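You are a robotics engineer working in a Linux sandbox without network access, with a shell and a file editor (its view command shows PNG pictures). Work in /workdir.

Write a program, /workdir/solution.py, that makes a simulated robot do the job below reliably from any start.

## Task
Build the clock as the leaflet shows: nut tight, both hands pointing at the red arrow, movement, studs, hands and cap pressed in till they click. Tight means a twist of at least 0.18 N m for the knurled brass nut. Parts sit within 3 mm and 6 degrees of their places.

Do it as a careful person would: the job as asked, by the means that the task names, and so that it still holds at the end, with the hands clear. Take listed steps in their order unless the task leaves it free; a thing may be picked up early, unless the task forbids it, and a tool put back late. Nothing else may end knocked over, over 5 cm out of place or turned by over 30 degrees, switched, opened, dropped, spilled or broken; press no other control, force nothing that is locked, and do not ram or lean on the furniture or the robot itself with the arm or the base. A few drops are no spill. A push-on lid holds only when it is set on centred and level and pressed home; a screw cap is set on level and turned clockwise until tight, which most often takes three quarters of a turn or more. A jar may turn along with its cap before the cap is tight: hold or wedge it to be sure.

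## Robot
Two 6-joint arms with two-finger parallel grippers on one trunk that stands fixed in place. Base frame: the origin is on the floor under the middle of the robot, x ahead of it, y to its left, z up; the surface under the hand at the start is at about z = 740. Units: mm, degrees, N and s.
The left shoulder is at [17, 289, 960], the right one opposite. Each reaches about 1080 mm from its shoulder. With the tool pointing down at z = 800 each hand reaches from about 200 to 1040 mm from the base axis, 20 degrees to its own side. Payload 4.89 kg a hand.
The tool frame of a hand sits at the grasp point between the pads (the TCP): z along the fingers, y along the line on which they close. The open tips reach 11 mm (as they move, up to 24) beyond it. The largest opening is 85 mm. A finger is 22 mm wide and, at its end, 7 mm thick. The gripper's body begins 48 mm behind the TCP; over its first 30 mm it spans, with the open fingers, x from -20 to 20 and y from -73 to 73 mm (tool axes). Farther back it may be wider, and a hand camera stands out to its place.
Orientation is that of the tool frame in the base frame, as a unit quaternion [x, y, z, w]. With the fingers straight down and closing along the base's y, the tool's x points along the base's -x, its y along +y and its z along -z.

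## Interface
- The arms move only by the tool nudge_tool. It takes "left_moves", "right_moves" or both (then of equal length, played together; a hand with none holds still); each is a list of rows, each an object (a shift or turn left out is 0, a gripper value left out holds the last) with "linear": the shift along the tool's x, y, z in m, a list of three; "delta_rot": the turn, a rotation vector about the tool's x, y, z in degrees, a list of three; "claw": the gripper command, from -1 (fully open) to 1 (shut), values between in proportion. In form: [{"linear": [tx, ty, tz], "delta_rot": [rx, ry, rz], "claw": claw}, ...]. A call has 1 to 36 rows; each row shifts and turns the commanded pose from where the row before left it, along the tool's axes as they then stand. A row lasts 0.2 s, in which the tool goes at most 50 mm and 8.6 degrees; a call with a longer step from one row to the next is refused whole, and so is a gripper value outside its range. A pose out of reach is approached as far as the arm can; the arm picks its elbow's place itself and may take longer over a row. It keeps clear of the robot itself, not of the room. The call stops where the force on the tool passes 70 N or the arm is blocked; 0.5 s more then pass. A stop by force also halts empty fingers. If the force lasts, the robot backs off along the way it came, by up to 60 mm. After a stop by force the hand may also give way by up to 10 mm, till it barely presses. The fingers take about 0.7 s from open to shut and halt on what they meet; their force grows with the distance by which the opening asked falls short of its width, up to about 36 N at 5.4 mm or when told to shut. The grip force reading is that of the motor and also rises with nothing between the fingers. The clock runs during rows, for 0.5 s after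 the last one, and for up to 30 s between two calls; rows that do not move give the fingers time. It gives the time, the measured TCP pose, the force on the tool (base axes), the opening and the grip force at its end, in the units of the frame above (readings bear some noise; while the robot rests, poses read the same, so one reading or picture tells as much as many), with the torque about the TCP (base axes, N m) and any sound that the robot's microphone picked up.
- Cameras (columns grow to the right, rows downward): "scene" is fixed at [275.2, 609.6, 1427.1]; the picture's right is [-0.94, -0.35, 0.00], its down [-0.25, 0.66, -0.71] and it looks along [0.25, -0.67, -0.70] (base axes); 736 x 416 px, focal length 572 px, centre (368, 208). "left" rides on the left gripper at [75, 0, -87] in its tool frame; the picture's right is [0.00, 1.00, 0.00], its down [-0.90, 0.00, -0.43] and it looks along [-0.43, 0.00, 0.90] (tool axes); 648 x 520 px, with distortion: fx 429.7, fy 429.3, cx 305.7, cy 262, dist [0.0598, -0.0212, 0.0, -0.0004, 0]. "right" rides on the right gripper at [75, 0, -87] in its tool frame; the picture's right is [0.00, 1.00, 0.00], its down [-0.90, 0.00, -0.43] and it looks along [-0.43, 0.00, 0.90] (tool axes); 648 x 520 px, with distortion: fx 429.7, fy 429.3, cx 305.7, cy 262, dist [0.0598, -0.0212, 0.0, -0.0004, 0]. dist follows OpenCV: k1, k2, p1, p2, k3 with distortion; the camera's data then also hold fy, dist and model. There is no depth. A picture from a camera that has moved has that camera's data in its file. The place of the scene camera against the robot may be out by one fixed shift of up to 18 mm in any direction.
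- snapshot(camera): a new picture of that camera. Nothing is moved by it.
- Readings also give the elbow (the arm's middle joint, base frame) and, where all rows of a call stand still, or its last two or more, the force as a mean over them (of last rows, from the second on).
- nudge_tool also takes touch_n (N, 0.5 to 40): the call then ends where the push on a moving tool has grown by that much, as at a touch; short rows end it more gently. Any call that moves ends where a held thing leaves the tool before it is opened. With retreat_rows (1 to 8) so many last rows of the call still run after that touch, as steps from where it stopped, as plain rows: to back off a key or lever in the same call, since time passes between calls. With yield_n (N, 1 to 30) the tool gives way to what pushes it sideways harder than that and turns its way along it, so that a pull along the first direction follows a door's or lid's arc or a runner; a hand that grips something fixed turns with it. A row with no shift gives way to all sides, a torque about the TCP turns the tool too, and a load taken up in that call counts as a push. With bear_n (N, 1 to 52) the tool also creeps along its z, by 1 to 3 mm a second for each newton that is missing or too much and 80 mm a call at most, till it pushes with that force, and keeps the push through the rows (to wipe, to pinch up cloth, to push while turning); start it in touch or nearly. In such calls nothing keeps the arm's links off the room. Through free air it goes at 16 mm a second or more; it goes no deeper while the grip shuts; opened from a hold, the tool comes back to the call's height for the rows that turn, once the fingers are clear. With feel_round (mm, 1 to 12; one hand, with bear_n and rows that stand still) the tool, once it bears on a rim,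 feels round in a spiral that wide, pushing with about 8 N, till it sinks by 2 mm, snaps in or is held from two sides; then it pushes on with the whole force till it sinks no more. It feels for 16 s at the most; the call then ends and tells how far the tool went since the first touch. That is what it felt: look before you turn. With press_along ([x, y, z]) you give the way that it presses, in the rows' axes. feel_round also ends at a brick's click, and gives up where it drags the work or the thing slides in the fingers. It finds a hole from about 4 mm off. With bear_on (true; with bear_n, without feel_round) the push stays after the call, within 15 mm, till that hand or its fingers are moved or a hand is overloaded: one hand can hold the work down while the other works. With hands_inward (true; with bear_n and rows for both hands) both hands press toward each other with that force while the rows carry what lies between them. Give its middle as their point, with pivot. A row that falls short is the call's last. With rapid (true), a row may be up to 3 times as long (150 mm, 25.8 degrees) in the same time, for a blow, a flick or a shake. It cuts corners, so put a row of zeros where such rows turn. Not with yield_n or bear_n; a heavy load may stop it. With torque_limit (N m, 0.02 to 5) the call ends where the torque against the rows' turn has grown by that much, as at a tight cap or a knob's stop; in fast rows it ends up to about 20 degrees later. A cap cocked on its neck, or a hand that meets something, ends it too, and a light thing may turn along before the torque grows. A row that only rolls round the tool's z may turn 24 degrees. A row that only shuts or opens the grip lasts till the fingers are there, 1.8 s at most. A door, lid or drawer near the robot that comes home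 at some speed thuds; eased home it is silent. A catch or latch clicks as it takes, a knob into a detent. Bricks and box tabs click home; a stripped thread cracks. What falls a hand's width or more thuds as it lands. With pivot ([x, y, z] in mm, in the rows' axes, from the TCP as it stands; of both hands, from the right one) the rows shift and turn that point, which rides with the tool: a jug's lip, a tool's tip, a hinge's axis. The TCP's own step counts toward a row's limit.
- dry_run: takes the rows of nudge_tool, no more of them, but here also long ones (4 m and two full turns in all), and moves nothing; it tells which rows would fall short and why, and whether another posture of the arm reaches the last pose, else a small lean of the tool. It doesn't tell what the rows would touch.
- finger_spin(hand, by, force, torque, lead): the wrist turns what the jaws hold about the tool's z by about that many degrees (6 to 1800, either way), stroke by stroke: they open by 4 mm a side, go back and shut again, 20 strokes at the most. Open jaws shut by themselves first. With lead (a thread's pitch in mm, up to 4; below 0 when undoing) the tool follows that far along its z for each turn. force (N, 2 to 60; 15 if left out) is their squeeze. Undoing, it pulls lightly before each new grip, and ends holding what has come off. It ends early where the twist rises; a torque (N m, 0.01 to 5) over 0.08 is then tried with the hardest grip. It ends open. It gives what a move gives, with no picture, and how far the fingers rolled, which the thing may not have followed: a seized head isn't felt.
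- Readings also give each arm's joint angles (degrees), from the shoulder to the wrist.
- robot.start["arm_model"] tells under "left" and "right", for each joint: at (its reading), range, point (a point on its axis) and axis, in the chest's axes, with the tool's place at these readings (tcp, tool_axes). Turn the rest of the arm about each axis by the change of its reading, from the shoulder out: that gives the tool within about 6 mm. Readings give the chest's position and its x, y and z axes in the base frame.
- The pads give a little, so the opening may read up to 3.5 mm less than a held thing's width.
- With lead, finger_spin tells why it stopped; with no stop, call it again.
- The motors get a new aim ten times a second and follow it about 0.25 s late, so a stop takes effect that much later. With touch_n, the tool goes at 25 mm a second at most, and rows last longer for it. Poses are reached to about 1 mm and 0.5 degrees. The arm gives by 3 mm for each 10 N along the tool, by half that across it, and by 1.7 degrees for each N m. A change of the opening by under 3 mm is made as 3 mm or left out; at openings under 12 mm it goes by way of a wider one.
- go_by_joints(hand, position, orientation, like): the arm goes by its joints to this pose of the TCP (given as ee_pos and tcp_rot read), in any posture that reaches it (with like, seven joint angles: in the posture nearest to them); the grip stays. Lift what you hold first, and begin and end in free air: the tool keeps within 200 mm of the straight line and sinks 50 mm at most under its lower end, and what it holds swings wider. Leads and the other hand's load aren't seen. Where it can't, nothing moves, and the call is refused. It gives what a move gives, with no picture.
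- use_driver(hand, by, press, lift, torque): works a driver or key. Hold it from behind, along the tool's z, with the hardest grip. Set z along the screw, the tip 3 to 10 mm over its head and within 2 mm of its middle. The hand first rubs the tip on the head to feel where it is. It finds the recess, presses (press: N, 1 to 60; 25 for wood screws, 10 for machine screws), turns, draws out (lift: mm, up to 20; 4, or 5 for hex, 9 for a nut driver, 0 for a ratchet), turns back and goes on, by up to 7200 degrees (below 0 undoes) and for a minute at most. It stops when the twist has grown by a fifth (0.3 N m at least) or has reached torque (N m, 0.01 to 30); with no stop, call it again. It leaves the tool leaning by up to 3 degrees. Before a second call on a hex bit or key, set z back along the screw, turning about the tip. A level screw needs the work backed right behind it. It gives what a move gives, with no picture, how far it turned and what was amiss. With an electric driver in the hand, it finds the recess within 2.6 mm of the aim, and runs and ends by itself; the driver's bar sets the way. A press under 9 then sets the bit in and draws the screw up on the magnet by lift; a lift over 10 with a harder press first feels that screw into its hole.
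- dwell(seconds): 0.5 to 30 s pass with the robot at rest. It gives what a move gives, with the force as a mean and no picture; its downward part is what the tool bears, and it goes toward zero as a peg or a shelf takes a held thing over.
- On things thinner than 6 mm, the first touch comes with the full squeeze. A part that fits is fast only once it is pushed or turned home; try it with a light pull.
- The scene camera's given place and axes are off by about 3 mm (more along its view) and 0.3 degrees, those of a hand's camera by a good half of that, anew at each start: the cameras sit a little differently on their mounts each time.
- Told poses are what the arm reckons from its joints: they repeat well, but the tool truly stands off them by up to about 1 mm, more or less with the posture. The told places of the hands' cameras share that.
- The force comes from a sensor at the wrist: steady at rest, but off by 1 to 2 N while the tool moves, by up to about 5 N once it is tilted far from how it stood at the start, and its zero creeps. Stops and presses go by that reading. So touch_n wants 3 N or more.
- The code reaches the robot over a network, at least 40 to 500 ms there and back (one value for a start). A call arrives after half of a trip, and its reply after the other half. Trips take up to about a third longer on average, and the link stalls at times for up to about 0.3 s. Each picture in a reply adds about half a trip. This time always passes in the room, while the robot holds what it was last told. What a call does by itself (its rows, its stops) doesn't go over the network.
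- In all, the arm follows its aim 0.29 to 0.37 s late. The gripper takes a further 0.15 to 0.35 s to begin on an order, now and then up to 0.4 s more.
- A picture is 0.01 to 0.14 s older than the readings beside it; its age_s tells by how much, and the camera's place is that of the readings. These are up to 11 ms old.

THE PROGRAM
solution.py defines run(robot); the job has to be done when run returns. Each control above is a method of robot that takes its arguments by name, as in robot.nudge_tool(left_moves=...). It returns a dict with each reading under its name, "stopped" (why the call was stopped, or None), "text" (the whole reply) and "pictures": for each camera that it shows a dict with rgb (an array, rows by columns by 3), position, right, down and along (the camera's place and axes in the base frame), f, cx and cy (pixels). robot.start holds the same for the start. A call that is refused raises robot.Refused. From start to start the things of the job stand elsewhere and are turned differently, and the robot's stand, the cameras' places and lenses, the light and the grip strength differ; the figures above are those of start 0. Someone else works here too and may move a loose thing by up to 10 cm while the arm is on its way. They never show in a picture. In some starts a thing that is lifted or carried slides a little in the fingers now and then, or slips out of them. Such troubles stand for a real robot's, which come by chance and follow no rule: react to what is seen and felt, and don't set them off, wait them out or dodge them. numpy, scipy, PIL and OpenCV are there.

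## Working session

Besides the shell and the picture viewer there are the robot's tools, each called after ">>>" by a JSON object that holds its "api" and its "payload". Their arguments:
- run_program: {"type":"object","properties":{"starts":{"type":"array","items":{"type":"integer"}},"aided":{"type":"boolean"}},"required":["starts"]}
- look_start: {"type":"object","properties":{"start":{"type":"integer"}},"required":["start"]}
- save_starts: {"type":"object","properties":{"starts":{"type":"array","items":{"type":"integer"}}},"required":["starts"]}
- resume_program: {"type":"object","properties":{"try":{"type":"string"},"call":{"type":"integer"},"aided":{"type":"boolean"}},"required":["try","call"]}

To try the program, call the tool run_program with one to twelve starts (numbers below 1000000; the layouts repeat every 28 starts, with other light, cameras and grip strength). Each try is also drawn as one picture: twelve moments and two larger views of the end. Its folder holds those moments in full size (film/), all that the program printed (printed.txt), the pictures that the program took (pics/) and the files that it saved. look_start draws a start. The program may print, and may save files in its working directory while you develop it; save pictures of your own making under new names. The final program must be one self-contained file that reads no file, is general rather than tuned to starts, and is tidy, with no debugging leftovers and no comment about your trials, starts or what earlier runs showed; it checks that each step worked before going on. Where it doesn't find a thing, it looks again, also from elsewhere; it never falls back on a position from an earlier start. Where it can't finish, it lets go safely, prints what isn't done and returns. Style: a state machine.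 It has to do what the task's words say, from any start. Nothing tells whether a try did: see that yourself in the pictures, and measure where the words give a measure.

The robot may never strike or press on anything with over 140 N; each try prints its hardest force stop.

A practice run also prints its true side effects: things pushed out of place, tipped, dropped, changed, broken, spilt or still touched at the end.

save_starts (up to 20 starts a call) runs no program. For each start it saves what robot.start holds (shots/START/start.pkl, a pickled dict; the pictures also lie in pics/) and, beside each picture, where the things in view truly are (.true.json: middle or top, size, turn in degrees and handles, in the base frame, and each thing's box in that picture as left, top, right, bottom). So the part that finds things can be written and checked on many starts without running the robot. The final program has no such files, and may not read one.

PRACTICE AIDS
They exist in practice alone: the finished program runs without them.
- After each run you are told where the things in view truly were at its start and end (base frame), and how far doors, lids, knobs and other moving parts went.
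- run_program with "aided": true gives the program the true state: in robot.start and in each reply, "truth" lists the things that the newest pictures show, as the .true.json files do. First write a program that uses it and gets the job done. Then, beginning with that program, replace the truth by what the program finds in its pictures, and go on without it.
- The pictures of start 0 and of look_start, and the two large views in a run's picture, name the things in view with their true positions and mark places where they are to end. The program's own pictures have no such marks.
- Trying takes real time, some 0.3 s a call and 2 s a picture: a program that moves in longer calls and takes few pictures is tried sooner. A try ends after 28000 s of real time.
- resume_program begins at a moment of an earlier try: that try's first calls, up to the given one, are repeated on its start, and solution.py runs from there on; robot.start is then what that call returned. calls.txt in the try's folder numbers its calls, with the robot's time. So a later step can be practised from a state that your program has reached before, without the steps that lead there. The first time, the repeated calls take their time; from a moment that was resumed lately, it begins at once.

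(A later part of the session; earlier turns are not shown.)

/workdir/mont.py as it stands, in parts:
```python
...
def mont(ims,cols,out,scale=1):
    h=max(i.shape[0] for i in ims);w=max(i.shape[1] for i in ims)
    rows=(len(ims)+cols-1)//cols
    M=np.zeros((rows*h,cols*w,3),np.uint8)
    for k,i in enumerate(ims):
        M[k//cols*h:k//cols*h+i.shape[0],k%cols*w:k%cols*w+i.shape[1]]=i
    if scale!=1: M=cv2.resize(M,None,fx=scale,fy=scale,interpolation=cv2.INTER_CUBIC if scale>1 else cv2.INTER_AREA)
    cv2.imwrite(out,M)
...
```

```bash
cd /workdir && cat exp/common.py exp/e3.py exp/e4.py dev.py lg.py mont.py tab.py; python3 tab.py
```

```text
def extra(reply):
    return [l for l in reply['text'].split('\n') if not l.startswith(('left_','right_','chest','time_s','left j','right j'))]
def rep(rig,hand,tag):
    r=rig.readings
    print(tag,'t=%.1f'%r['time_s'],np.array(r[hand+'_ee_pos']),'F',rig.force(hand),'T',np.array(r[hand+'_torque']),'gap',rig.gap(hand),'gf',r[hand+'_grasp_force'],[l.split('; the comm')[0][-75:] for l in extra(r)])
def camera_at(point,yaw,lean,dist):
    ax=tool_axes(yaw,lean)
    along=ax@np.array([-0.43,0,0.903])
    return pose(np.array(point,float)-dist*along-ax@CAMERA_PLACE,ax)
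def calibrate(rig,hand,centre):
    top=np.array([centre[0],centre[1],756.])
    vs=[]
    for yaw,lean,d in [(-50,0,250),(50,0,250),(0,20,220)]:
        rig.travel({hand:camera_at(top,yaw,lean,d)},900); vs.append(rig.snapshot(hand))
    D=find_dial(vs); fix=mount_error(D,vs); rig.mount[hand]=fix
    for v in vs: v.correct(fix)
    D=refine_dial(D,vs); print('cal',hand,fix,D[:3,3],bearing(D[:3,0])); return D
def look(rig,hand,kind,place,yaw=0):
    vs=[]
    place=np.array(place,float)
    for lean,d in [(-22,190),(8,190)]:
        rig.travel({hand:camera_at(place,yaw,lean,d)},830); vs.append(rig.snapshot(hand))
    p=fit_part(kind,place,vs); print('look',kind.name,p.middle,p.axis,'%.1f %.2f'%(bearing(p.pose[:3,0]),p.misfit)); return p
def park(rig,hand): rig.travel({hand:pose([430,SIDE[hand]*430,1000],tool_axes(0))},950)
def save(rig,hand,name):
    v=rig.snapshot(hand); cv2.imwrite(name+'.png',np.uint8(v.rgb)[:,:,::-1]); return v
def pick(rig,h,p,tipz,yaw,width=None,extra_gap=12,force=0):
    width=width or p.kind.width
    g=pose(carry(p.pose,Z*tipz)+Z*tip_reach(width),tool_axes(yaw))
    rig.travel({h:shifted(g,40*Z)},850,{h:width+extra_gap}); rig.slide(h,g,10,touch_n=8); rep(rig,h,'down')
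    rig.grip(h,force); rep(rig,h,'grip')
    held=inverse(rig.tool(h))@pose(p.pose[:3,3],turn(Z,bearing(p.pose[:3,0])))
    rig.slide(h,shifted(g,50*Z),20); rep(rig,h,'lift'); save(rig,h,'held_'+p.kind.name.replace(' ','_'))
    return held
def run(robot):
    rig=Rig(robot)
    for h in HANDS: rig.snapshot(h)
    park(rig,'left'); DR=calibrate(rig,'right',(695,-23)); park(rig,'right'); DL=calibrate(rig,'left',(695,-23))
    h='left'
    p=look(rig,h,MOVEMENT,(764,149,748))
    dy=wrapped(bearing(DL[:3,0])-bearing(p.pose[:3,0])); yaw=-dy/2
    held=pick(rig,h,p,18,yaw,9,20)
    seat=DL@inverse(held); print('seat',seat[:3,3])
    rig.travel({h:shifted(seat,20*Z)},850); save(rig,h,'hover_mov')
    rig.follow({h:[rig.aim[h]]*3},bear_n=30,feel_round=3); rep(rig,h,'feel')
    rig.follow({h:[rig.aim[h]]*5},bear_n=30); rep(rig,h,'bear')
    rig.grip(h,30); rep(rig,h,'open'); rig.slide(h,shifted(seat,60*Z)); save(rig,h,'after_mov')
    def side(h,name):
        rig.travel({h:camera_at((695,-23,775),0,-24,160)},860,{h:85}); save(rig,h,name+'_top')
        rig.travel({h:camera_at((695,-23,785),0,45,190)@pose((0,0,0),turn(X,0))},860,{h:85}); save(rig,h,name)
    side(h,'side_mov')
    p=look(rig,h,COVER,(778,255,745))
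    held=pick(rig,h,p,2.5,0)
    seat=pose(DL[:3,3]+17*Z,p.pose[:3,:3])@inverse(held); print('seat',seat[:3,3])
    rig.travel({h:shifted(seat,70*Z)},860); save(rig,h,'hover_cov')
    rig.slide(h,shifted(seat,-3*Z),5,touch_n=5); rep(rig,h,'touch')
    rig.grip(h,70); rep(rig,h,'open'); rig.slide(h,shifted(seat,70*Z)); save(rig,h,'after_cov')
    side(h,'side_cov')
    park(rig,h); h='right'
    p=look(rig,h,WASHER,(784,-287,758.5))
    p.pose[2,3]=757
    held=pick(rig,h,p,-3,0)
    seat=pose(DR[:3,3]+30*Z,p.pose[:3,:3])@inverse(held); print('seat',seat[:3,3])
    rig.travel({h:shifted(seat,60*Z)},860); save(rig,h,'hover_was')
    rig.slide(h,shifted(seat,-3*Z),5,touch_n=5); rep(rig,h,'touch')
    rig.grip(h,36); rep(rig,h,'open'); rig.slide(h,shifted(seat,70*Z)); save(rig,h,'after_was')
    side(h,'side_was')
    p=look(rig,h,NUT,(790,-378,744))
    p.pose[2,3]=740
    held=pick(rig,h,p,1.2,0)
    if rig.gap(h)<5:
        rig.grip(h,85); p=look(rig,h,NUT,(790,-378,744)); p.pose[2,3]=740; held=pick(rig,h,p,1.2,0)
        assert rig.gap(h)>5
    c=(pose(DR[:3,3]+30*Z,p.pose[:3,:3])@inverse(held))[:3,3]; print('seat',c)
    y0=25
    seat=pose(c,tool_axes(y0+156))
    rig.travel({h:shifted(seat,60*Z)},860); v=save(rig,h,'hover_nut')
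    rig.slide(h,shifted(seat,-3*Z),5,touch_n=4); rep(rig,h,'touch'); save(rig,h,'on_nut')
    a=rig.aim[h]; z=a[2,3]; assert z<810
    for i in range(6):
        a=pose((c[0],c[1],z),tool_axes(y0+156))
        rig.follow({h:[a@pose((0,0,2.0),np.eye(3))]*2+[a@pose((0,0,2.0+0.1*(k+1)),turn(Z,24*(k+1))) for k in range(13)]},torque_limit=0.15); rep(rig,h,'turn'); print(rig.angles(h))
        if rig.readings['stopped']: break
        z=rig.tool(h)[2,3] if i<5 else 796.5
        a=pose((c[0],c[1],z),tool_axes(y0-156))
        rig.follow({h:[a]*4+[a@pose(axes=turn(Z,-24*(k+1))) for k in range(13)]},{h:38}); rep(rig,h,'back'); save(rig,h,f'spin{i}')
        rig.grip(h,0); rep(rig,h,'grip'); assert rig.gap(h)>25
    a=rig.aim[h]
    rig.follow({h:[a@pose((0,0,2.0),np.eye(3))]*2+[a@pose((0,0,2.0+0.03*(k+1)),turn(Z,9*(k+1))) for k in range(34)]},torque_limit=0.08); rep(rig,h,'turn'); print(rig.angles(h))
    rig.grip(h,38); a=pose((c[0],c[1],795),tool_axes(y0-130)); rig.slide(h,a)
    rig.follow({h:[a@pose(axes=turn(Z,-24*(k+1))) for k in range(11)]}); rig.grip(h,0)
    for i in range(40):
        rig.call('nudge_tool',right_moves=[{'delta_rot':[0,0,6]},{},{}]); print('q6',rig.angles(h)[5],'T',rig.readings['right_torque'][2],'F',rig.force(h)[2],rig.tool(h)[2,3],extra(rig.readings)[:2])
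        if rig.readings['right_torque'][2]>0.36: break
    rig.grip(h,40)
    rig.forget_aim(h); rig.slide(h,shifted(rig.aim[h],70*Z)); v=save(rig,h,'after_nut')
    for kind,place,zz in [(HOUR,(770,-185,759),40),(MINUTE,(780,-230,759),47),(CAP,(693,-394,746),51)]:
        p=look(rig,h,kind,place)
        if kind is CAP:
            p.pose[2,3]=740; held=pick(rig,h,p,2,0)
        else:
            yaw=bearing(p.pose[:3,0])
            g=pose(p.pose[:3,3]*(1,1,0)+Z*(756+tip_reach(kind.width+10)),tool_axes(yaw))
            rig.travel({h:shifted(g,15*Z)},850,{h:kind.width+10}); rig.slide(h,shifted(g,-4*Z),1.5,touch_n=3); rep(rig,h,'down')
            rig.slide(h,shifted(rig.tool(h),1*Z)); rig.grip(h,0); rep(rig,h,'grip')
            held=inverse(rig.tool(h))@pose(p.pose[:3,3]*(1,1,0)+756*Z,p.pose[:3,:3])
            rig.slide(h,shifted(g,50*Z),20); rep(rig,h,'lift'); save(rig,h,'held_'+kind.name[:3])
        if kind is CAP: p.pose=pose((691,-393,740)); held=inverse(pose((691,-393,764.5),tool_axes(0)))@p.pose
        seat=pose(DR[:3,3]+zz*Z,DR[:3,:3] if kind is not CAP else p.pose[:3,:3])@inverse(held)
        rig.travel({h:shifted(seat,50*Z)},860); v=save(rig,h,'hover_'+kind.name[:3]); DR=refine_dial(DR,[v]); print(DR[:3,3])
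        seat=pose(DR[:3,3]+zz*Z,DR[:3,:3] if kind is not CAP else p.pose[:3,:3])@inverse(held); print('seat',seat[:3,3])
        rig.slide(h,shifted(seat,23*Z),15); v=save(rig,h,'near_'+kind.name[:3])
        rig.slide(h,shifted(seat,-3*Z),2,touch_n=4); rep(rig,h,'touch')
        rig.follow({h:[rig.aim[h]]*3},bear_n=25,feel_round=2); rep(rig,h,'feel'); save(rig,h,'on_'+kind.name[:3])
        rig.grip(h,kind.width+12); rig.slide(h,shifted(seat,60*Z))
        side(h,'side_'+kind.name[:3])
    rig.travel({h:pose(DR[:3,3]+Z*110,tool_axes(0))},860,{h:0})
    rig.slide(h,pose(DR[:3,3]+Z*80,tool_axes(0)),2,touch_n=4); rep(rig,h,'touch')
    rig.follow({h:[rig.aim[h]]*5},bear_n=30); rep(rig,h,'bear')
    rig.slide(h,pose(DR[:3,3]+Z*130,tool_axes(0))); rig.grip(h,60)
    # does a snapped hand turn?
    yaw=bearing(DR[:3,0])
    g=pose(DR[:3,3]*(1,1,0)+Z*(779.5+24.2),tool_axes(yaw+4))
    rig.travel({h:shifted(g,50*Z)},860,{h:30}); rig.forget_aim(h); rig.slide(h,g,5,touch_n=4); rep(rig,h,'down'); rig.grip(h,0); rep(rig,h,'grip')
    for i in range(3):
        rig.call('nudge_tool',right_moves=[{'delta_rot':[0,0,2]}]*3); rep(rig,h,'turn')
    rig.grip(h,30); rig.forget_aim(h); rig.slide(h,shifted(g,60*Z)); side(h,'turned')
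def run(robot):
    rig=Rig(robot)
    for h in HANDS: rig.snapshot(h)
    park(rig,'left'); DR=calibrate(rig,'right',(695,-23)); park(rig,'right'); DL=calibrate(rig,'left',(695,-23))
    h='left'
    p=look(rig,h,MOVEMENT,(764,149,748))
    dy=wrapped(bearing(DL[:3,0])-bearing(p.pose[:3,0])); yaw=-dy/2
    held=pick(rig,h,p,18,yaw,9,20)
    seat=DL@inverse(held); print('seat',seat[:3,3])
    rig.travel({h:shifted(seat,20*Z)},850); save(rig,h,'hover_mov')
    rig.follow({h:[rig.aim[h]]*3},bear_n=30,feel_round=3); rep(rig,h,'feel')
    rig.follow({h:[rig.aim[h]]*5},bear_n=30); rep(rig,h,'bear')
    rig.grip(h,30); rep(rig,h,'open'); rig.slide(h,shifted(seat,60*Z)); save(rig,h,'after_mov')
    def side(h,name):
        rig.travel({h:camera_at((695,-23,775),0,-24,160)},860,{h:85}); save(rig,h,name+'_top')
        rig.travel({h:camera_at((695,-23,785),0,45,190)@pose((0,0,0),turn(X,0))},860,{h:85}); save(rig,h,name)
    side(h,'side_mov')
    p=look(rig,h,COVER,(778,255,745))
    held=pick(rig,h,p,2.5,0)
    seat=pose(DL[:3,3]+17*Z,p.pose[:3,:3])@inverse(held); print('seat',seat[:3,3])
    rig.travel({h:shifted(seat,70*Z)},860); save(rig,h,'hover_cov')
    rig.slide(h,shifted(seat,-3*Z),5,touch_n=5); rep(rig,h,'touch')
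    rig.grip(h,70); rep(rig,h,'open'); rig.slide(h,shifted(seat,70*Z)); save(rig,h,'after_cov')
    side(h,'side_cov')
    park(rig,h); h='right'
    p=look(rig,h,WASHER,(784,-287,758.5))
    p.pose[2,3]=757
    held=pick(rig,h,p,-3,0)
    seat=pose(DR[:3,3]+30*Z,p.pose[:3,:3])@inverse(held); print('seat',seat[:3,3])
    rig.travel({h:shifted(seat,60*Z)},860); save(rig,h,'hover_was')
    rig.slide(h,shifted(seat,-3*Z),5,touch_n=5); rep(rig,h,'touch')
    rig.grip(h,36); rep(rig,h,'open'); rig.slide(h,shifted(seat,70*Z)); save(rig,h,'after_was')
    side(h,'side_was')
    p=look(rig,h,NUT,(790,-378,744))
    p.pose[2,3]=740
    held=pick(rig,h,p,1.2,0)
    if rig.gap(h)<5:
        rig.grip(h,85); p=look(rig,h,NUT,(790,-378,744)); p.pose[2,3]=740; held=pick(rig,h,p,1.2,0)
        assert rig.gap(h)>5
    c=(pose(DR[:3,3]+30*Z,p.pose[:3,:3])@inverse(held))[:3,3]; print('seat',c)
    y0=25
    seat=pose(c,tool_axes(y0+156))
    rig.travel({h:shifted(seat,60*Z)},860); v=save(rig,h,'hover_nut')
    rig.slide(h,shifted(seat,-3*Z),5,touch_n=4); rep(rig,h,'touch'); save(rig,h,'on_nut')
    a=rig.aim[h]; z=a[2,3]; assert z<810
    for i in range(6):
        a=pose((c[0],c[1],z),tool_axes(y0+156))
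        rig.follow({h:[a@pose((0,0,2.0),np.eye(3))]*2+[a@pose((0,0,2.0+0.1*(k+1)),turn(Z,24*(k+1))) for k in range(13)]},torque_limit=0.15); rep(rig,h,'turn'); print(rig.angles(h))
        if rig.readings['stopped']: break
        z=rig.tool(h)[2,3] if i<5 else 796.5
        a=pose((c[0],c[1],z),tool_axes(y0-156))
        rig.follow({h:[a]*4+[a@pose(axes=turn(Z,-24*(k+1))) for k in range(13)]},{h:38}); rep(rig,h,'back'); save(rig,h,f'spin{i}')
        rig.grip(h,0); rep(rig,h,'grip'); assert rig.gap(h)>25
    a=rig.aim[h]
    rig.follow({h:[a@pose((0,0,2.0),np.eye(3))]*2+[a@pose((0,0,2.0+0.03*(k+1)),turn(Z,9*(k+1))) for k in range(34)]},torque_limit=0.08); rep(rig,h,'turn'); print(rig.angles(h))
    rig.grip(h,38); a=pose((c[0],c[1],795),tool_axes(y0-130)); rig.slide(h,a)
    rig.follow({h:[a@pose(axes=turn(Z,-24*(k+1))) for k in range(11)]}); rig.grip(h,0)
    def tr(tag):
        t=rig.call('snapshot',camera=h)['truth']
        print(tag,'q6',rig.angles(h)[5],'T',rig.readings['right_torque'][2],'F',rig.force(h)[2],rig.tool(h)[2,3],rig.gap(h),rig.readings['right_grasp_force'],[(x['name'][:8],x['centre'],x['yaw']) for x in t if x['name'][:4] in ('knur','marb','yell')])
    tr('start')
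    for lim,rate in ((0.15,2),(0.19,2),(0.22,2),(0.25,2),(0.28,2),(0.32,2),(0.25,8),(0.3,8),(0.35,8)):
        r=rig.call('nudge_tool',right_moves=[{'delta_rot':[0,0,rate]}]*(15 if rate<3 else 5),torque_limit=lim); tr('lim %.2f %d %s'%(lim,rate,str(r['stopped'])[:17]))
        rig.grip(h,34); rig.grip(h,0)
    rig.grip(h,38); rig.forget_aim(h); a=rig.aim[h]
    rig.follow({h:[a@pose(axes=turn(Z,-24*(k+1))) for k in range(6)]})
    for t in (0.25,0.3,0.4):
        r=rig.call('finger_spin',hand=h,by=90,force=60,torque=t); print(extra(r)); tr('spin')
import glob,json,pickle,time,sys
for f in sorted(glob.glob('/workdir/src/[a-y]*.py')): exec(compile(open(f).read(),f,'exec'))
from mont import mont
np.set_printoptions(precision=2,suppress=True,linewidth=200)
def loadview(f,hand,wood=None):
    d=json.load(open(f+'.json')); d['rgb']=cv2.imread(f+'.png')[:,:,::-1].copy()
    return View(d,hand,pose(d['tcp'],Rotation.from_quat(d['rot']).as_matrix()),d['gap'],wood)
def survey_views(run):
    vs=[]
    for h in HANDS:
        first=loadview(f'{run}/{h[0].upper()}0',h)
        vs+=[first]+[loadview(f'{run}/{h[0].upper()}{k}',h,first.wood) for k in (1,2)]
    return vs
def truth(s): return json.load(open(f'/workdir/shots/{s%28}/pics/000_scene.true.json'))['things']
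def crop(view,point,reach,parts=(),colour=None,size=240):
    c=view.project(point);half=reach/view.pixel_size(point);k=size/2/half
    M=np.array([[k,0,size/2-k*c[0]],[0,k,size/2-k*c[1]]])
    im=np.uint8(np.clip(cv2.warpAffine(view.rgb,M,(size,size),flags=cv2.INTER_CUBIC),0,255))[:,:,::-1].copy()
    if colour:
        m=np.uint8(cv2.warpAffine(view.score(colour),M,(size,size),borderValue=-1)>0)
        cv2.drawContours(im,cv2.findContours(m,cv2.RETR_LIST,cv2.CHAIN_APPROX_NONE)[0],-1,(255,255,255),1)
    for p in parts:
        pts=outline(view,[carry(p.pose,q) for q in p.kind.pieces],4/k)
        for q,ok in zip(view.project(pts),view.sees(pts)): cv2.circle(im,tuple(int(round(x)) for x in M@np.r_[q,1]),1,(255,0,0) if ok else (0,255,255),-1)
    return im
from lg import calls
def views_of(run,mount=None):
    """{call number: View} of a logged try"""
    out={};wood={};rd={}
    for i,(n,kw,r) in enumerate(calls(run)):
        rd.update(r)
        if n=='snapshot' and kw['camera'] in HANDS:
            h=kw['camera'];p=dict(r['pictures'][h]);p['rgb']=cv2.imdecode(p['rgb'],1)
            v=View(p,h,pose(rd[h+'_ee_pos'],Rotation.from_quat(rd[h+'_tcp_rot']).as_matrix()),rd[h+'_finger_gap'],wood.get(h));wood[h]=v.wood
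            if mount: v.correct(np.array(mount[h]))
            v.truth=r.get('truth');out[i]=v
    return out
import pickle,sys
def calls(run):
    out=[]
    with open(run+'/log.pkl','rb') as f:
        while True:
            try: out.append(pickle.load(f))
            except EOFError: return out
if __name__=='__main__':
    for i,(n,kw,r) in enumerate(calls(sys.argv[1])):
        ex=[l.split('; the comm')[0] for l in r['text'].split('\n') if not l.startswith(('left_','right_','chest','time_s','left j','right j'))]
        if n!='snapshot' and i and ex: print(i,n,{k:v for k,v in kw.items() if 'moves' not in k},ex)
import sys,cv2,numpy as np
def mont(ims,cols,out,scale=1):
    h=max(i.shape[0] for i in ims);w=max(i.shape[1] for i in ims)
    rows=(len(ims)+cols-1)//cols
    M=np.zeros((rows*h,cols*w,3),np.uint8)
    for k,i in enumerate(ims):
        M[k//cols*h:k//cols*h+i.shape[0],k%cols*w:k%cols*w+i.shape[1]]=i
    if scale!=1: M=cv2.resize(M,None,fx=scale,fy=scale,interpolation=cv2.INTER_CUBIC if scale>1 else cv2.INTER_AREA)
    cv2.imwrite(out,M)
if __name__=='__main__':
    mont([cv2.imread(f) for f in sys.argv[4:]],int(sys.argv[2]),sys.argv[1],float(sys.argv[3]))
import json,sys,pickle
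for s in range(0,30):
    T={}
    for c in ['scene','left','right']:
        for t in json.load(open(f'shots/{s}/pics/000_{c}.true.json'))['things']:
            T[(t['name'],tuple(t['centre']))]=t
    out=[]
    for (n,c),t in T.items():
        ab={'marbled clock dial':'DIAL','yellow centre cover':'COV','steel washer':'W','small orange stud':'o','large teal stud':'T','clock movement':'MOV'}.get(n,n)
        out.append(f"{ab}({c[0]:.0f},{c[1]:.0f},{c[2]-740:.0f}|"+(f"y{t['yaw']:.0f} " if ab not in 'oTW' else '')+f"t{t['tilt']})")
    print(s,len(out),' '.join(out))
0 16 DIAL(656,-22,8|y179 t0) COV(690,269,5|y112 t0) W(709,-291,18|t0) o(473,234,8|t92) T(454,76,10|t0) o(496,138,8|t92) o(558,288,8|t92) o(625,186,8|t92) T(583,138,20|t0) o(436,-141,10|t180) o(541,-220,20|t0) T(488,-285,10|t0) T(583,-178,20|t0) o(583,-220,20|t0) o(616,-259,8|t92) MOV(723,139,18|y-15 t90)
1 16 DIAL(572,23,8|y-90 t0) COV(402,67,5|y-56 t0) W(675,-215,18|t0) o(488,303,8|t92) T(401,192,10|t0) o(362,120,8|t92) o(619,260,8|t92) o(583,230,20|t0) T(679,161,10|t0) o(474,-132,8|t92) o(542,-167,20|t0) T(481,-302,10|t0) T(576,-118,20|t0) o(583,-160,20|t0) o(590,-201,20|t0) MOV(773,185,26|y-69 t0)
2 16 DIAL(702,-34,8|y-85 t0) COV(442,274,5|y109 t0) W(714,-294,18|t0) o(480,251,8|t92) T(481,118,20|t0) o(449,48,8|t92) o(634,196,8|t92) o(521,106,20|t0) T(619,145,10|t0) o(495,-177,8|t92) o(541,-220,20|t0) T(579,-319,10|t0) T(583,-178,20|t0) o(618,-245,8|t92) o(583,-262,20|t0) MOV(760,190,18|y66 t90)
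3 16 DIAL(768,24,8|y-85 t0) COV(908,386,5|y-36 t0) W(830,-276,18|t0) o(614,303,8|t92) T(691,230,20|t0) o(657,177,8|t92) o(733,272,20|t0) o(768,258,8|t92) T(733,188,20|t0) o(624,-78,8|t92) o(601,-154,8|t92) T(586,-208,10|t0) T(725,-116,20|t0) o(727,-158,20|t0) o(734,-249,10|t180) MOV(857,204,18|y-30 t90)
4 16 DIAL(634,36,8|y-86 t0) COV(738,285,5|y-94 t0) W(685,-234,18|t0) o(551,318,8|t92) T(496,264,20|t0) o(498,155,8|t92) o(712,293,18|t92) o(568,232,8|t92) T(633,219,10|t0) o(539,-115,8|t92) o(487,-191,8|t92) T(562,-281,10|t0) T(598,-144,20|t0) o(598,-186,20|t0) o(599,-228,20|t0) MOV(716,199,18|y0 t90)
5 16 DIAL(486,-8,8|y-84 t0) COV(761,210,5|y-36 t0) W(751,-242,18|t0) o(563,272,8|t92) T(528,203,10|t0) o(591,138,20|t0) o(686,289,8|t92) o(633,180,20|t0) T(798,8,10|t0) o(554,-160,8|t92) o(556,-224,8|t92) T(480,-176,10|t0) T(691,-53,10|t0) o(665,-216,10|t180) o(672,-304,10|t180) MOV(633,9,18|y53 t90)
6 16 DIAL(777,19,8|y171 t0) COV(476,245,5|y-22 t0) W(804,-270,18|t0) o(661,250,20|t0) T(510,76,10|t0) o(671,167,20|t0) o(702,255,20|t0) o(743,220,8|t92) T(713,172,20|t0) o(604,-115,8|t92) o(641,-170,20|t0) T(462,-225,10|t0) T(683,-128,20|t0) o(683,-170,20|t0) o(710,-264,8|t92) MOV(827,206,18|y60 t90)
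7 16 DIAL(695,-23,8|y19 t0) COV(778,255,5|y-178 t0) W(784,-287,18|t0) o(645,276,8|t92) T(548,133,10|t0) o(596,147,8|t92) o(676,240,20|t0) o(675,198,20|t0) T(674,156,20|t0) o(588,-174,8|t92) o(607,-231,8|t92) T(566,-321,10|t0) T(683,-178,20|t0) o(683,-220,20|t0) o(659,-341,10|t180) MOV(764,149,26|y-67 t0)
8 16 DIAL(670,23,8|y-175 t0) COV(842,22,5|y-39 t0) W(875,-219,18|t0) o(607,302,8|t92) T(633,226,20|t0) o(632,184,20|t0) o(755,322,8|t92) o(788,239,8|t92) T(800,194,10|t0) o(617,-122,8|t92) o(612,-165,8|t92) T(690,-203,20|t0) T(774,-116,10|t92) o(733,-162,20|t0) o(771,-250,10|t180) MOV(849,113,18|y115 t90)
9 16 DIAL(741,36,8|y86 t0) COV(774,321,5|y-81 t0) W(776,-227,18|t0) o(629,272,20|t0) T(630,230,20|t0) o(570,194,8|t92) o(752,313,18|t92) o(720,226,8|t92) T(755,181,10|t0) o(595,-116,8|t92) o(599,-190,8|t92) T(589,-241,10|t0) T(694,-109,20|t0) o(693,-151,20|t0) o(705,-269,10|t180) MOV(818,205,18|y-88 t90)
10 16 DIAL(605,32,8|y-92 t0) COV(755,88,5|y177 t0) W(722,-244,18|t0) o(487,323,8|t92) T(398,175,10|t0) o(455,190,8|t92) o(629,294,8|t92) o(583,230,20|t0) T(583,188,20|t0) o(492,-99,8|t92) o(485,-142,10|t180) T(453,-104,10|t0) T(583,-93,10|t0) o(613,-180,8|t92) o(613,-261,8|t92) MOV(679,178,18|y139 t90)
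11 16 DIAL(589,-16,8|y85 t0) COV(750,37,5|y-139 t0) W(788,-293,18|t0) o(525,207,8|t92) T(589,187,20|t0) o(526,156,8|t92) o(658,297,8|t92) o(663,199,8|t92) T(640,156,20|t0) o(600,-167,8|t92) o(522,-232,10|t180) T(567,-298,19|t6) T(666,-186,10|t92) o(670,-226,8|t92) o(666,-279,10|t180) MOV(733,191,26|y-85 t0)
12 16 DIAL(660,-23,8|y-88 t0) COV(706,233,5|y-9 t0) W(713,-314,18|t0) o(486,239,8|t92) T(541,180,20|t0) o(473,137,8|t92) o(635,239,8|t92) o(641,195,8|t92) T(583,138,20|t0) o(484,-197,8|t92) o(546,-228,20|t0) T(456,-331,10|t0) T(592,-191,20|t0) o(588,-233,20|t0) o(597,-316,8|t92) MOV(670,124,18|y-132 t90)
13 16 DIAL(804,-40,8|y179 t0) COV(802,235,5|y134 t0) W(785,-330,18|t0) o(639,280,8|t92) T(517,108,10|t0) o(588,141,8|t92) o(668,259,8|t92) o(722,168,8|t92) T(683,138,20|t0) o(572,-188,10|t180) o(625,-263,20|t0) T(535,-151,10|t0) T(661,-77,10|t0) o(667,-262,20|t0) o(668,-304,20|t0) MOV(654,24,18|y-46 t90)
14 16 DIAL(705,39,8|y-171 t0) COV(815,272,5|y-115 t0) W(727,-260,18|t0) o(592,328,8|t92) T(496,191,10|t0) o(498,150,8|t92) o(668,268,8|t92) o(633,230,20|t0) T(633,188,20|t0) o(602,-145,20|t0) o(500,-191,8|t92) T(493,-136,10|t0) T(644,-144,20|t0) o(644,-186,20|t0) o(645,-228,20|t0) MOV(706,211,18|y-155 t90)
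15 16 DIAL(577,47,8|y0 t0) COV(800,314,5|y-6 t0) W(810,-223,18|t0) o(587,320,7|t58) T(590,236,20|t0) o(598,195,20|t0) o(607,350,8|t92) o(631,244,20|t0) T(639,203,20|t0) o(561,-88,8|t92) o(591,-170,20|t0) T(478,-205,10|t0) T(633,-128,20|t0) o(633,-170,20|t0) o(642,-251,8|t92) MOV(799,171,18|y-22 t90)
16 16 DIAL(834,-37,8|y-96 t0) COV(837,180,5|y30 t0) W(856,-288,18|t0) o(603,217,8|t92) T(606,171,10|t0) o(645,28,8|t92) o(715,272,20|t0) o(732,233,20|t0) T(749,195,20|t0) o(637,-128,8|t92) o(609,-235,8|t92) T(656,-251,10|t92) T(737,-181,20|t0) o(737,-223,20|t0) o(690,-362,10|t180) MOV(733,107,26|y-71 t0)
17 16 DIAL(765,-34,8|y-177 t0) COV(542,20,5|y84 t0) W(827,-311,18|t0) o(634,231,20|t0) T(475,123,10|t0) o(606,115,8|t92) o(676,231,20|t0) o(710,210,8|t92) T(675,147,20|t0) o(490,-64,8|t92) o(570,-247,8|t92) T(647,-184,10|t0) T(565,-72,20|t0) o(602,-117,8|t92) o(569,-156,20|t0) MOV(741,123,18|y72 t90)
18 16 DIAL(605,48,8|y-90 t0) COV(834,308,5|y143 t0) W(765,-232,18|t0) o(562,350,8|t92) T(464,250,10|t0) o(524,200,8|t92) o(682,330,8|t92) o(687,226,8|t92) T(633,188,20|t0) o(547,-75,10|t180) o(529,-177,10|t180) T(608,-263,20|t0) T(661,-94,10|t0) o(644,-215,20|t0) o(650,-257,20|t0) MOV(764,101,18|y-176 t90)
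19 16 DIAL(673,25,8|y-89 t0) COV(752,271,5|y-32 t0) W(738,-219,18|t0) o(574,317,8|t92) T(431,159,10|t0) o(588,184,20|t0) o(664,255,8|t92) o(667,214,8|t92) T(630,184,20|t0) o(533,-74,8|t92) o(540,-148,10|t180) T(368,-82,10|t0) T(672,-125,10|t92) o(633,-170,20|t0) o(633,-212,20|t0) MOV(729,182,18|y-174 t90)
20 16 DIAL(794,26,8|y81 t0) COV(691,359,5|y111 t0) W(835,-233,18|t0) o(653,322,8|t92) T(552,267,10|t0) o(640,208,8|t92) o(752,312,8|t92) o(732,223,20|t0) T(733,181,20|t0) o(618,-112,8|t92) o(653,-155,10|t180) T(615,-231,10|t0) T(733,-128,20|t0) o(733,-170,20|t0) o(733,-212,20|t0) MOV(839,215,18|y134 t90)
21 16 DIAL(722,22,8|y-102 t0) COV(515,97,5|y-20 t0) W(754,-235,18|t0) o(530,322,8|t92) T(579,220,20|t0) o(524,159,8|t92) o(648,309,8|t92) o(621,219,20|t0) T(683,183,10|t180) o(507,-75,8|t92) o(501,-153,10|t180) T(530,-275,10|t0) T(653,-162,20|t0) o(650,-204,20|t0) o(636,-291,10|t180) MOV(793,232,18|y25 t90)
22 16 DIAL(692,15,8|y-86 t0) COV(538,205,5|y-159 t0) W(764,-259,18|t0) o(615,313,8|t92) T(627,203,20|t0) o(541,137,8|t92) o(660,253,20|t0) o(704,235,7|t58) T(676,170,20|t0) o(538,-99,8|t92) o(558,-157,8|t92) T(591,-212,20|t0) T(672,-120,10|t92) o(633,-170,20|t0) o(674,-234,10|t180) MOV(777,246,18|y-85 t90)
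23 16 DIAL(471,45,8|y-6 t0) COV(708,292,5|y-177 t0) W(741,-205,18|t0) o(530,302,8|t92) T(552,250,10|t92) o(506,211,8|t92) o(638,333,8|t92) o(673,233,8|t92) T(633,188,20|t0) o(514,-122,8|t92) o(547,-153,10|t180) T(462,-168,10|t0) T(634,-137,20|t0) o(634,-179,20|t0) o(666,-225,10|t180) MOV(780,47,18|y64 t90)
24 16 DIAL(697,-66,8|y-91 t0) COV(649,247,5|y-150 t0) W(694,-381,18|t0) o(463,180,8|t92) T(464,139,10|t180) o(479,34,8|t92) o(562,179,20|t0) o(564,137,20|t0) T(567,95,20|t0) o(471,-200,8|t92) o(532,-292,20|t0) T(446,-322,10|t0) T(571,-247,20|t0) o(573,-289,20|t0) o(564,-367,8|t92) MOV(688,96,18|y-175 t90)
25 16 DIAL(626,-38,8|y93 t0) COV(815,-22,5|y-91 t0) W(798,-252,18|t0) o(597,256,8|t92) T(593,167,20|t0) o(593,94,8|t92) o(660,236,8|t92) o(754,213,8|t92) T(706,127,10|t0) o(641,-178,20|t0) o(594,-198,8|t92) T(531,-270,10|t0) T(683,-178,20|t0) o(719,-236,8|t92) o(706,-294,10|t180) MOV(780,147,18|y74 t90)
26 16 DIAL(616,-55,8|y3 t0) COV(681,229,5|y-142 t0) W(784,-280,18|t0) o(616,261,8|t92) T(520,140,20|t0) o(532,100,20|t0) o(643,201,8|t92) o(684,136,8|t92) T(735,113,10|t0) o(532,-199,8|t92) o(520,-246,8|t92) T(583,-314,20|t0) T(628,-231,20|t0) o(661,-311,8|t92) o(625,-315,20|t0) MOV(764,-48,18|y-110 t90)
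27 16 DIAL(816,-75,8|y92 t0) COV(839,243,5|y-139 t0) W(849,-321,18|t0) o(650,235,8|t92) T(686,168,20|t0) o(644,-2,8|t92) o(724,213,20|t0) o(728,172,20|t0) T(621,-45,10|t0) o(600,-210,8|t92) o(645,-249,8|t92) T(569,-333,10|t0) T(741,-227,20|t0) o(740,-269,20|t0) o(700,-348,10|t180) MOV(856,96,18|y157 t90)
28 16 DIAL(656,-22,8|y179 t0) COV(690,269,5|y112 t0) W(709,-290,18|t0) o(473,234,8|t92) T(454,76,10|t0) o(496,138,8|t92) o(558,288,8|t92) o(625,186,8|t92) T(583,138,20|t0) o(436,-141,10|t180) o(541,-220,20|t0) T(489,-285,10|t0) T(583,-178,20|t0) o(583,-220,20|t0) o(616,-259,8|t92) MOV(723,139,18|y-15 t90)
29 16 DIAL(572,23,8|y-90 t0) COV(402,67,5|y-56 t0) W(675,-215,18|t0) o(488,303,8|t92) T(401,192,10|t0) o(362,120,8|t92) o(619,260,8|t92) o(583,230,20|t0) T(679,161,10|t0) o(474,-132,8|t92) o(542,-167,20|t0) T(481,-302,10|t0) T(576,-118,20|t0) o(583,-160,20|t0) o(590,-201,20|t0) MOV(773,185,26|y-69 t0)
```

View /workdir/start0/pics/000_scene.png

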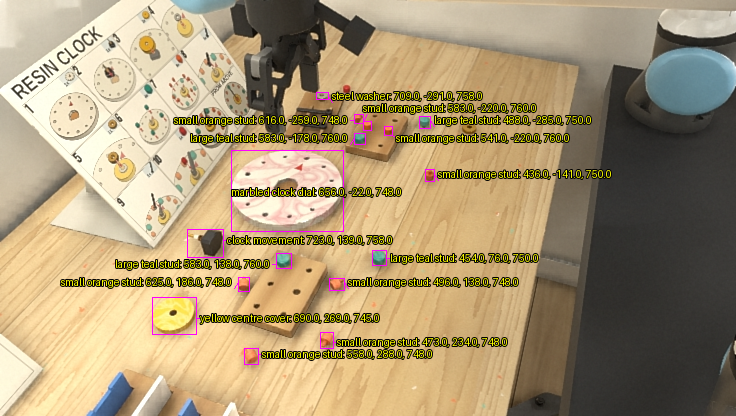

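```bash
cd /workdir && ls runs runs/006_start1 v && python3 - <<'E'
import cv2
from mont import mont
mont([cv2.imread(f'runs/006_start4/{n}.png') for n in ['L1','L2','R1','R2']],2,'v/m.png')
E
```

```text
runs:
002_start1
004_start0
005_start0
006_start1
006_start10
006_start11
006_start12
006_start2
006_start3
006_start4
006_start5
006_start6
006_start7
006_start8
006_start9
007_start0
008_start0
008_start1
008_start12
008_start4
009_start0
010_start7
011_start7
012_start7
013_start7
014_start7
015_start7
016_start7
017_start7
018_start7
019_start7
020_start7
021_start7

runs/006_start1:
L0.json
L0.png
L1.json
L1.png
L2.json
L2.png
R0.json
R0.png
R1.json
R1.png
R2.json
R2.png
calls.txt
film
film.png
pics
printed.txt
solution.py

v:
a.png
b.png
```

View /workdir/v/m.png

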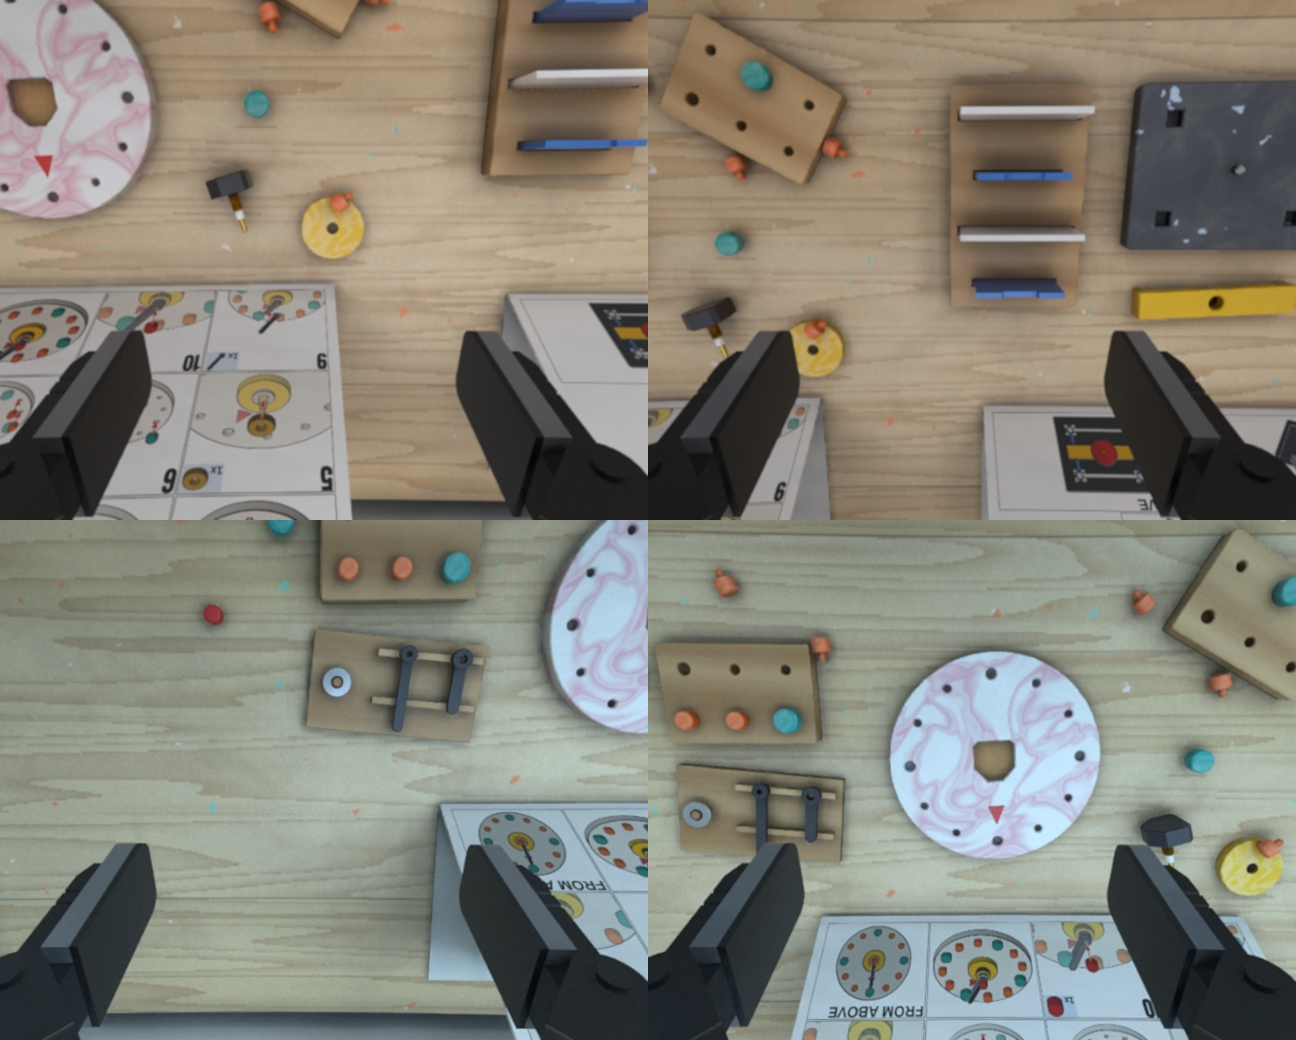

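```bash
cd /workdir && for r in 017 018 019 020 021; do echo $r; ls runs/${r}_start7 | tr '\n' ' '; echo; done; cat runs/019_start7/notes.txt | cut -c1-200 | grep -E "cal|look" 
```

```text
017
after_cov.png after_mov.png after_nut.png after_was.png calls.txt film film.png held_cap.png held_cover.png held_hou.png held_min.png held_movement.png held_nut.png held_washer.png hover_cov.png hover_hou.png hover_min.png hover_mov.png hover_nut.png hover_was.png log.pkl near_hou.png near_min.png notes.txt on_hou.png on_min.png on_nut.png pics printed.txt side_cov.png side_cov_top.png side_hou.png side_hou_top.png side_min.png side_min_top.png side_mov.png side_mov_top.png side_was.png side_was_top.png solution.py spin0.png spin1.png spin2.png spin3.png spin4.png spin5.png 
018
after_cov.png after_mov.png after_was.png calls.txt film film.png held_cover.png held_movement.png held_nut.png held_washer.png hover_cov.png hover_mov.png hover_nut.png hover_was.png log.pkl notes.txt on_nut.png pics printed.txt side_cov.png side_cov_top.png side_mov.png side_mov_top.png side_was.png side_was_top.png solution.py spin0.png spin1.png spin2.png spin3.png spin4.png spin5.png 
019
after_cov.png after_mov.png after_was.png calls.txt film film.png held_cover.png held_movement.png held_nut.png held_washer.png hover_cov.png hover_mov.png hover_nut.png hover_was.png log.pkl notes.txt on_nut.png pics printed.txt side_cov.png side_cov_top.png side_mov.png side_mov_top.png side_was.png side_was_top.png solution.py spin0.png spin1.png spin2.png spin3.png spin4.png spin5.png 
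020
after_cov.png after_mov.png after_was.png calls.txt film film.png held_cover.png held_movement.png held_nut.png held_washer.png hover_cov.png hover_mov.png hover_nut.png hover_was.png log.pkl notes.txt on_nut.png pics printed.txt side_cov.png side_cov_top.png side_mov.png side_mov_top.png side_was.png side_was_top.png solution.py spin0.png spin1.png spin2.png spin3.png spin4.png spin5.png 
021
after_cov.png after_mov.png after_nut.png after_was.png calls.txt film film.png held_cap.png held_cover.png held_hou.png held_min.png held_movement.png held_nut.png held_washer.png hover_cap.png hover_cov.png hover_hou.png hover_min.png hover_mov.png hover_nut.png hover_was.png log.pkl near_cap.png near_hou.png near_min.png notes.txt on_cap.png on_hou.png on_min.png on_nut.png pics printed.txt side_cap.png side_cap_top.png side_cov.png side_cov_top.png side_hou.png side_hou_top.png side_min.png side_min_top.png side_mov.png side_mov_top.png side_was.png side_was_top.png solution.py spin0.png spin1.png spin2.png spin3.png spin4.png spin5.png turned.png turned_top.png 
[9] cal right [-0.85  0.39  3.77  0.05  0.08  0.05] [694.93 -21.93 740.16] 108.90715336449107
[16] cal left [-0.89  0.93 -0.71 -0.11  0.09  0.06] [695.45 -22.96 739.86] 108.90371817497484
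[20] look movement [765.07 149.03 747.47] [0. 0. 1.] 22.7 0.19
[40] look cover [777.83 255.1  745.92] [0. 0. 1.] 0.0 0.13
[60] look washer [ 783.7  -285.86  759.98] [0. 0. 1.] 0.0 0.05
[79] look nut [ 791.58 -378.01  743.58] [0. 0. 1.] 0.0 0.13
```

```bash
cd /workdir && python3 - <<'E'
import cv2
from mont import mont
ns='hover_mov after_mov hover_cov hover_was after_was hover_nut after_nut hover_hou hover_min on_min hover_cap side_cap'.split()
mont([cv2.imread(f'runs/021_start7/{n}.png')[90:520,90:520] for n in ns],4,'v/m.png',0.9)
E
```

```text
(no output)
```

View /workdir/v/m.png

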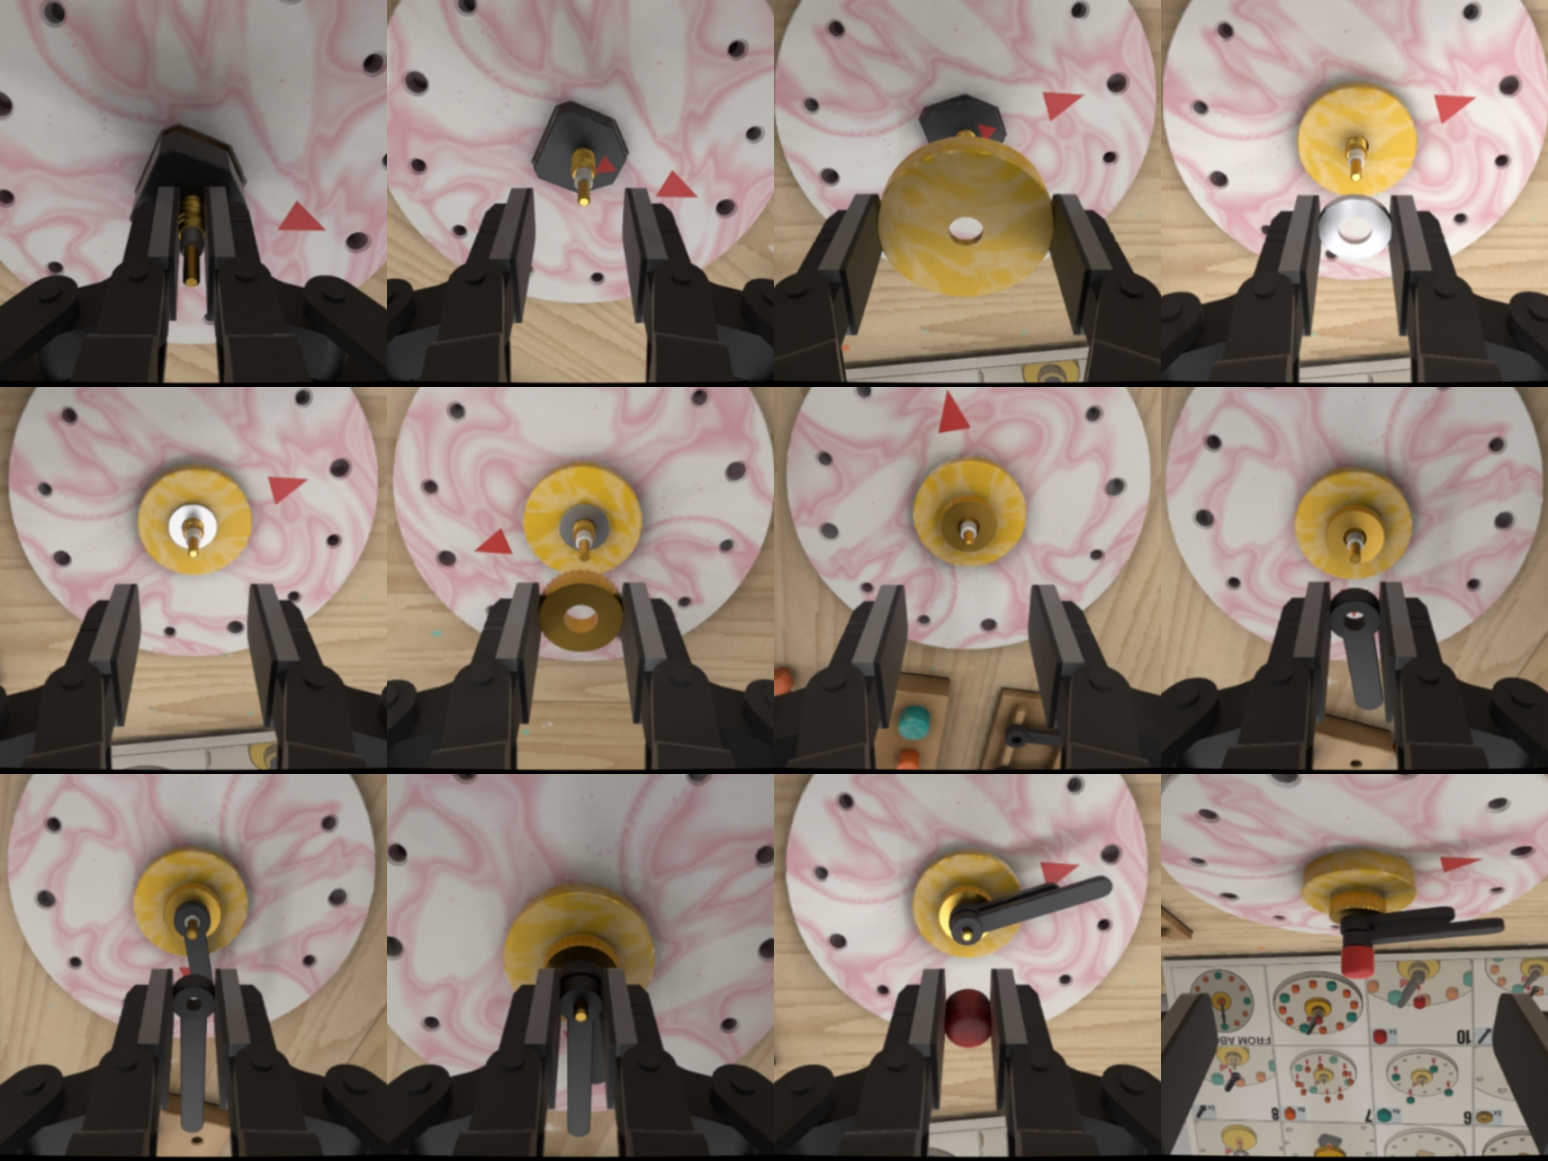

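```bash
cd /workdir && python3 lg.py runs/021_start7 | cut -c1-420 | head -40; python3 lg.py runs/009_start0 | cut -c1-420 | head -20
```

```text
28 nudge_tool {'bear_n': 30, 'feel_round': 3} ['the left tool went since the first touch: [0.0, 0.3, -7.8]', 'heard: snap', 'stopped in row 3 (left hand): it sank and bears again, or is held from two sides']
48 nudge_tool {'touch_n': 5} ['stopped in row 15 (left hand): the force on the tool changed by as much as was asked']
68 nudge_tool {'touch_n': 5} ['stopped in row 13 (right hand): the force on the tool changed by as much as was asked']
87 nudge_tool {'touch_n': 4} ['stopped in row 13 (right hand): the force on the tool changed by as much as was asked']
113 nudge_tool {'torque_limit': 0.08} ['stopped in row 36 (right hand): the torque grew by the amount asked']
166 nudge_tool {'touch_n': 3} ['stopped in row 12 (right hand): the force on the tool changed by as much as was asked']
175 nudge_tool {'touch_n': 4} ['stopped in row 13 (right hand): the force on the tool changed by as much as was asked']
176 nudge_tool {'bear_n': 25, 'feel_round': 2} ['the right tool went since the first touch: [0.5, -1.0, -7.0]', 'heard: snap', 'stopped in row 3 (right hand): it sank and bears again, or is held from two sides']
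189 nudge_tool {'touch_n': 3} ['stopped in row 13 (right hand): the force on the tool changed by as much as was asked']
198 nudge_tool {'touch_n': 4} ['stopped in row 9 (right hand): the force on the tool changed by as much as was asked']
199 nudge_tool {'bear_n': 25, 'feel_round': 2} ['the right tool went since the first touch: [0.1, -0.6, -12.1]', 'heard: snap', 'stopped in row 3 (right hand): it sank and bears again, or is held from two sides']
220 nudge_tool {'touch_n': 4} ['stopped in row 11 (right hand): the force on the tool changed by as much as was asked']
221 nudge_tool {'bear_n': 25, 'feel_round': 2} ['the right tool went since the first touch: [-5.0, -0.4, -6.8]', 'heard: snap', 'stopped in row 3 (right hand): it sank and bears again, or is held from two sides']
230 nudge_tool {'touch_n': 4} ['stopped in row 12 (right hand): the force on the tool changed by as much as was asked']
20 nudge_tool {'touch_n': 5} ['stopped in row 7 (right hand): the force on the tool changed by as much as was asked']
21 nudge_tool {'touch_n': 8} ['stopped in row 6 (right hand): the force on the tool changed by as much as was asked']
22 nudge_tool {'touch_n': 8} ['stopped in row 4 (right hand): the force on the tool changed by as much as was asked']
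23 nudge_tool {'touch_n': 8} ['stopped in row 4 (right hand): the force on the tool changed by as much as was asked']
39 nudge_tool {'bear_n': 25, 'feel_round': 4} ['the right tool went since the first touch: [-1.3, 0.2, -7.1]', 'heard: snap', 'stopped in row 3 (right hand): it sank and bears again, or is held from two sides']
48 nudge_tool {} ['stops so far: 1, the hardest at 70 N', 'stopped in row 3 (right hand): the force on the tool passed its limit at 70 N (the readings are from after the stop)']
```

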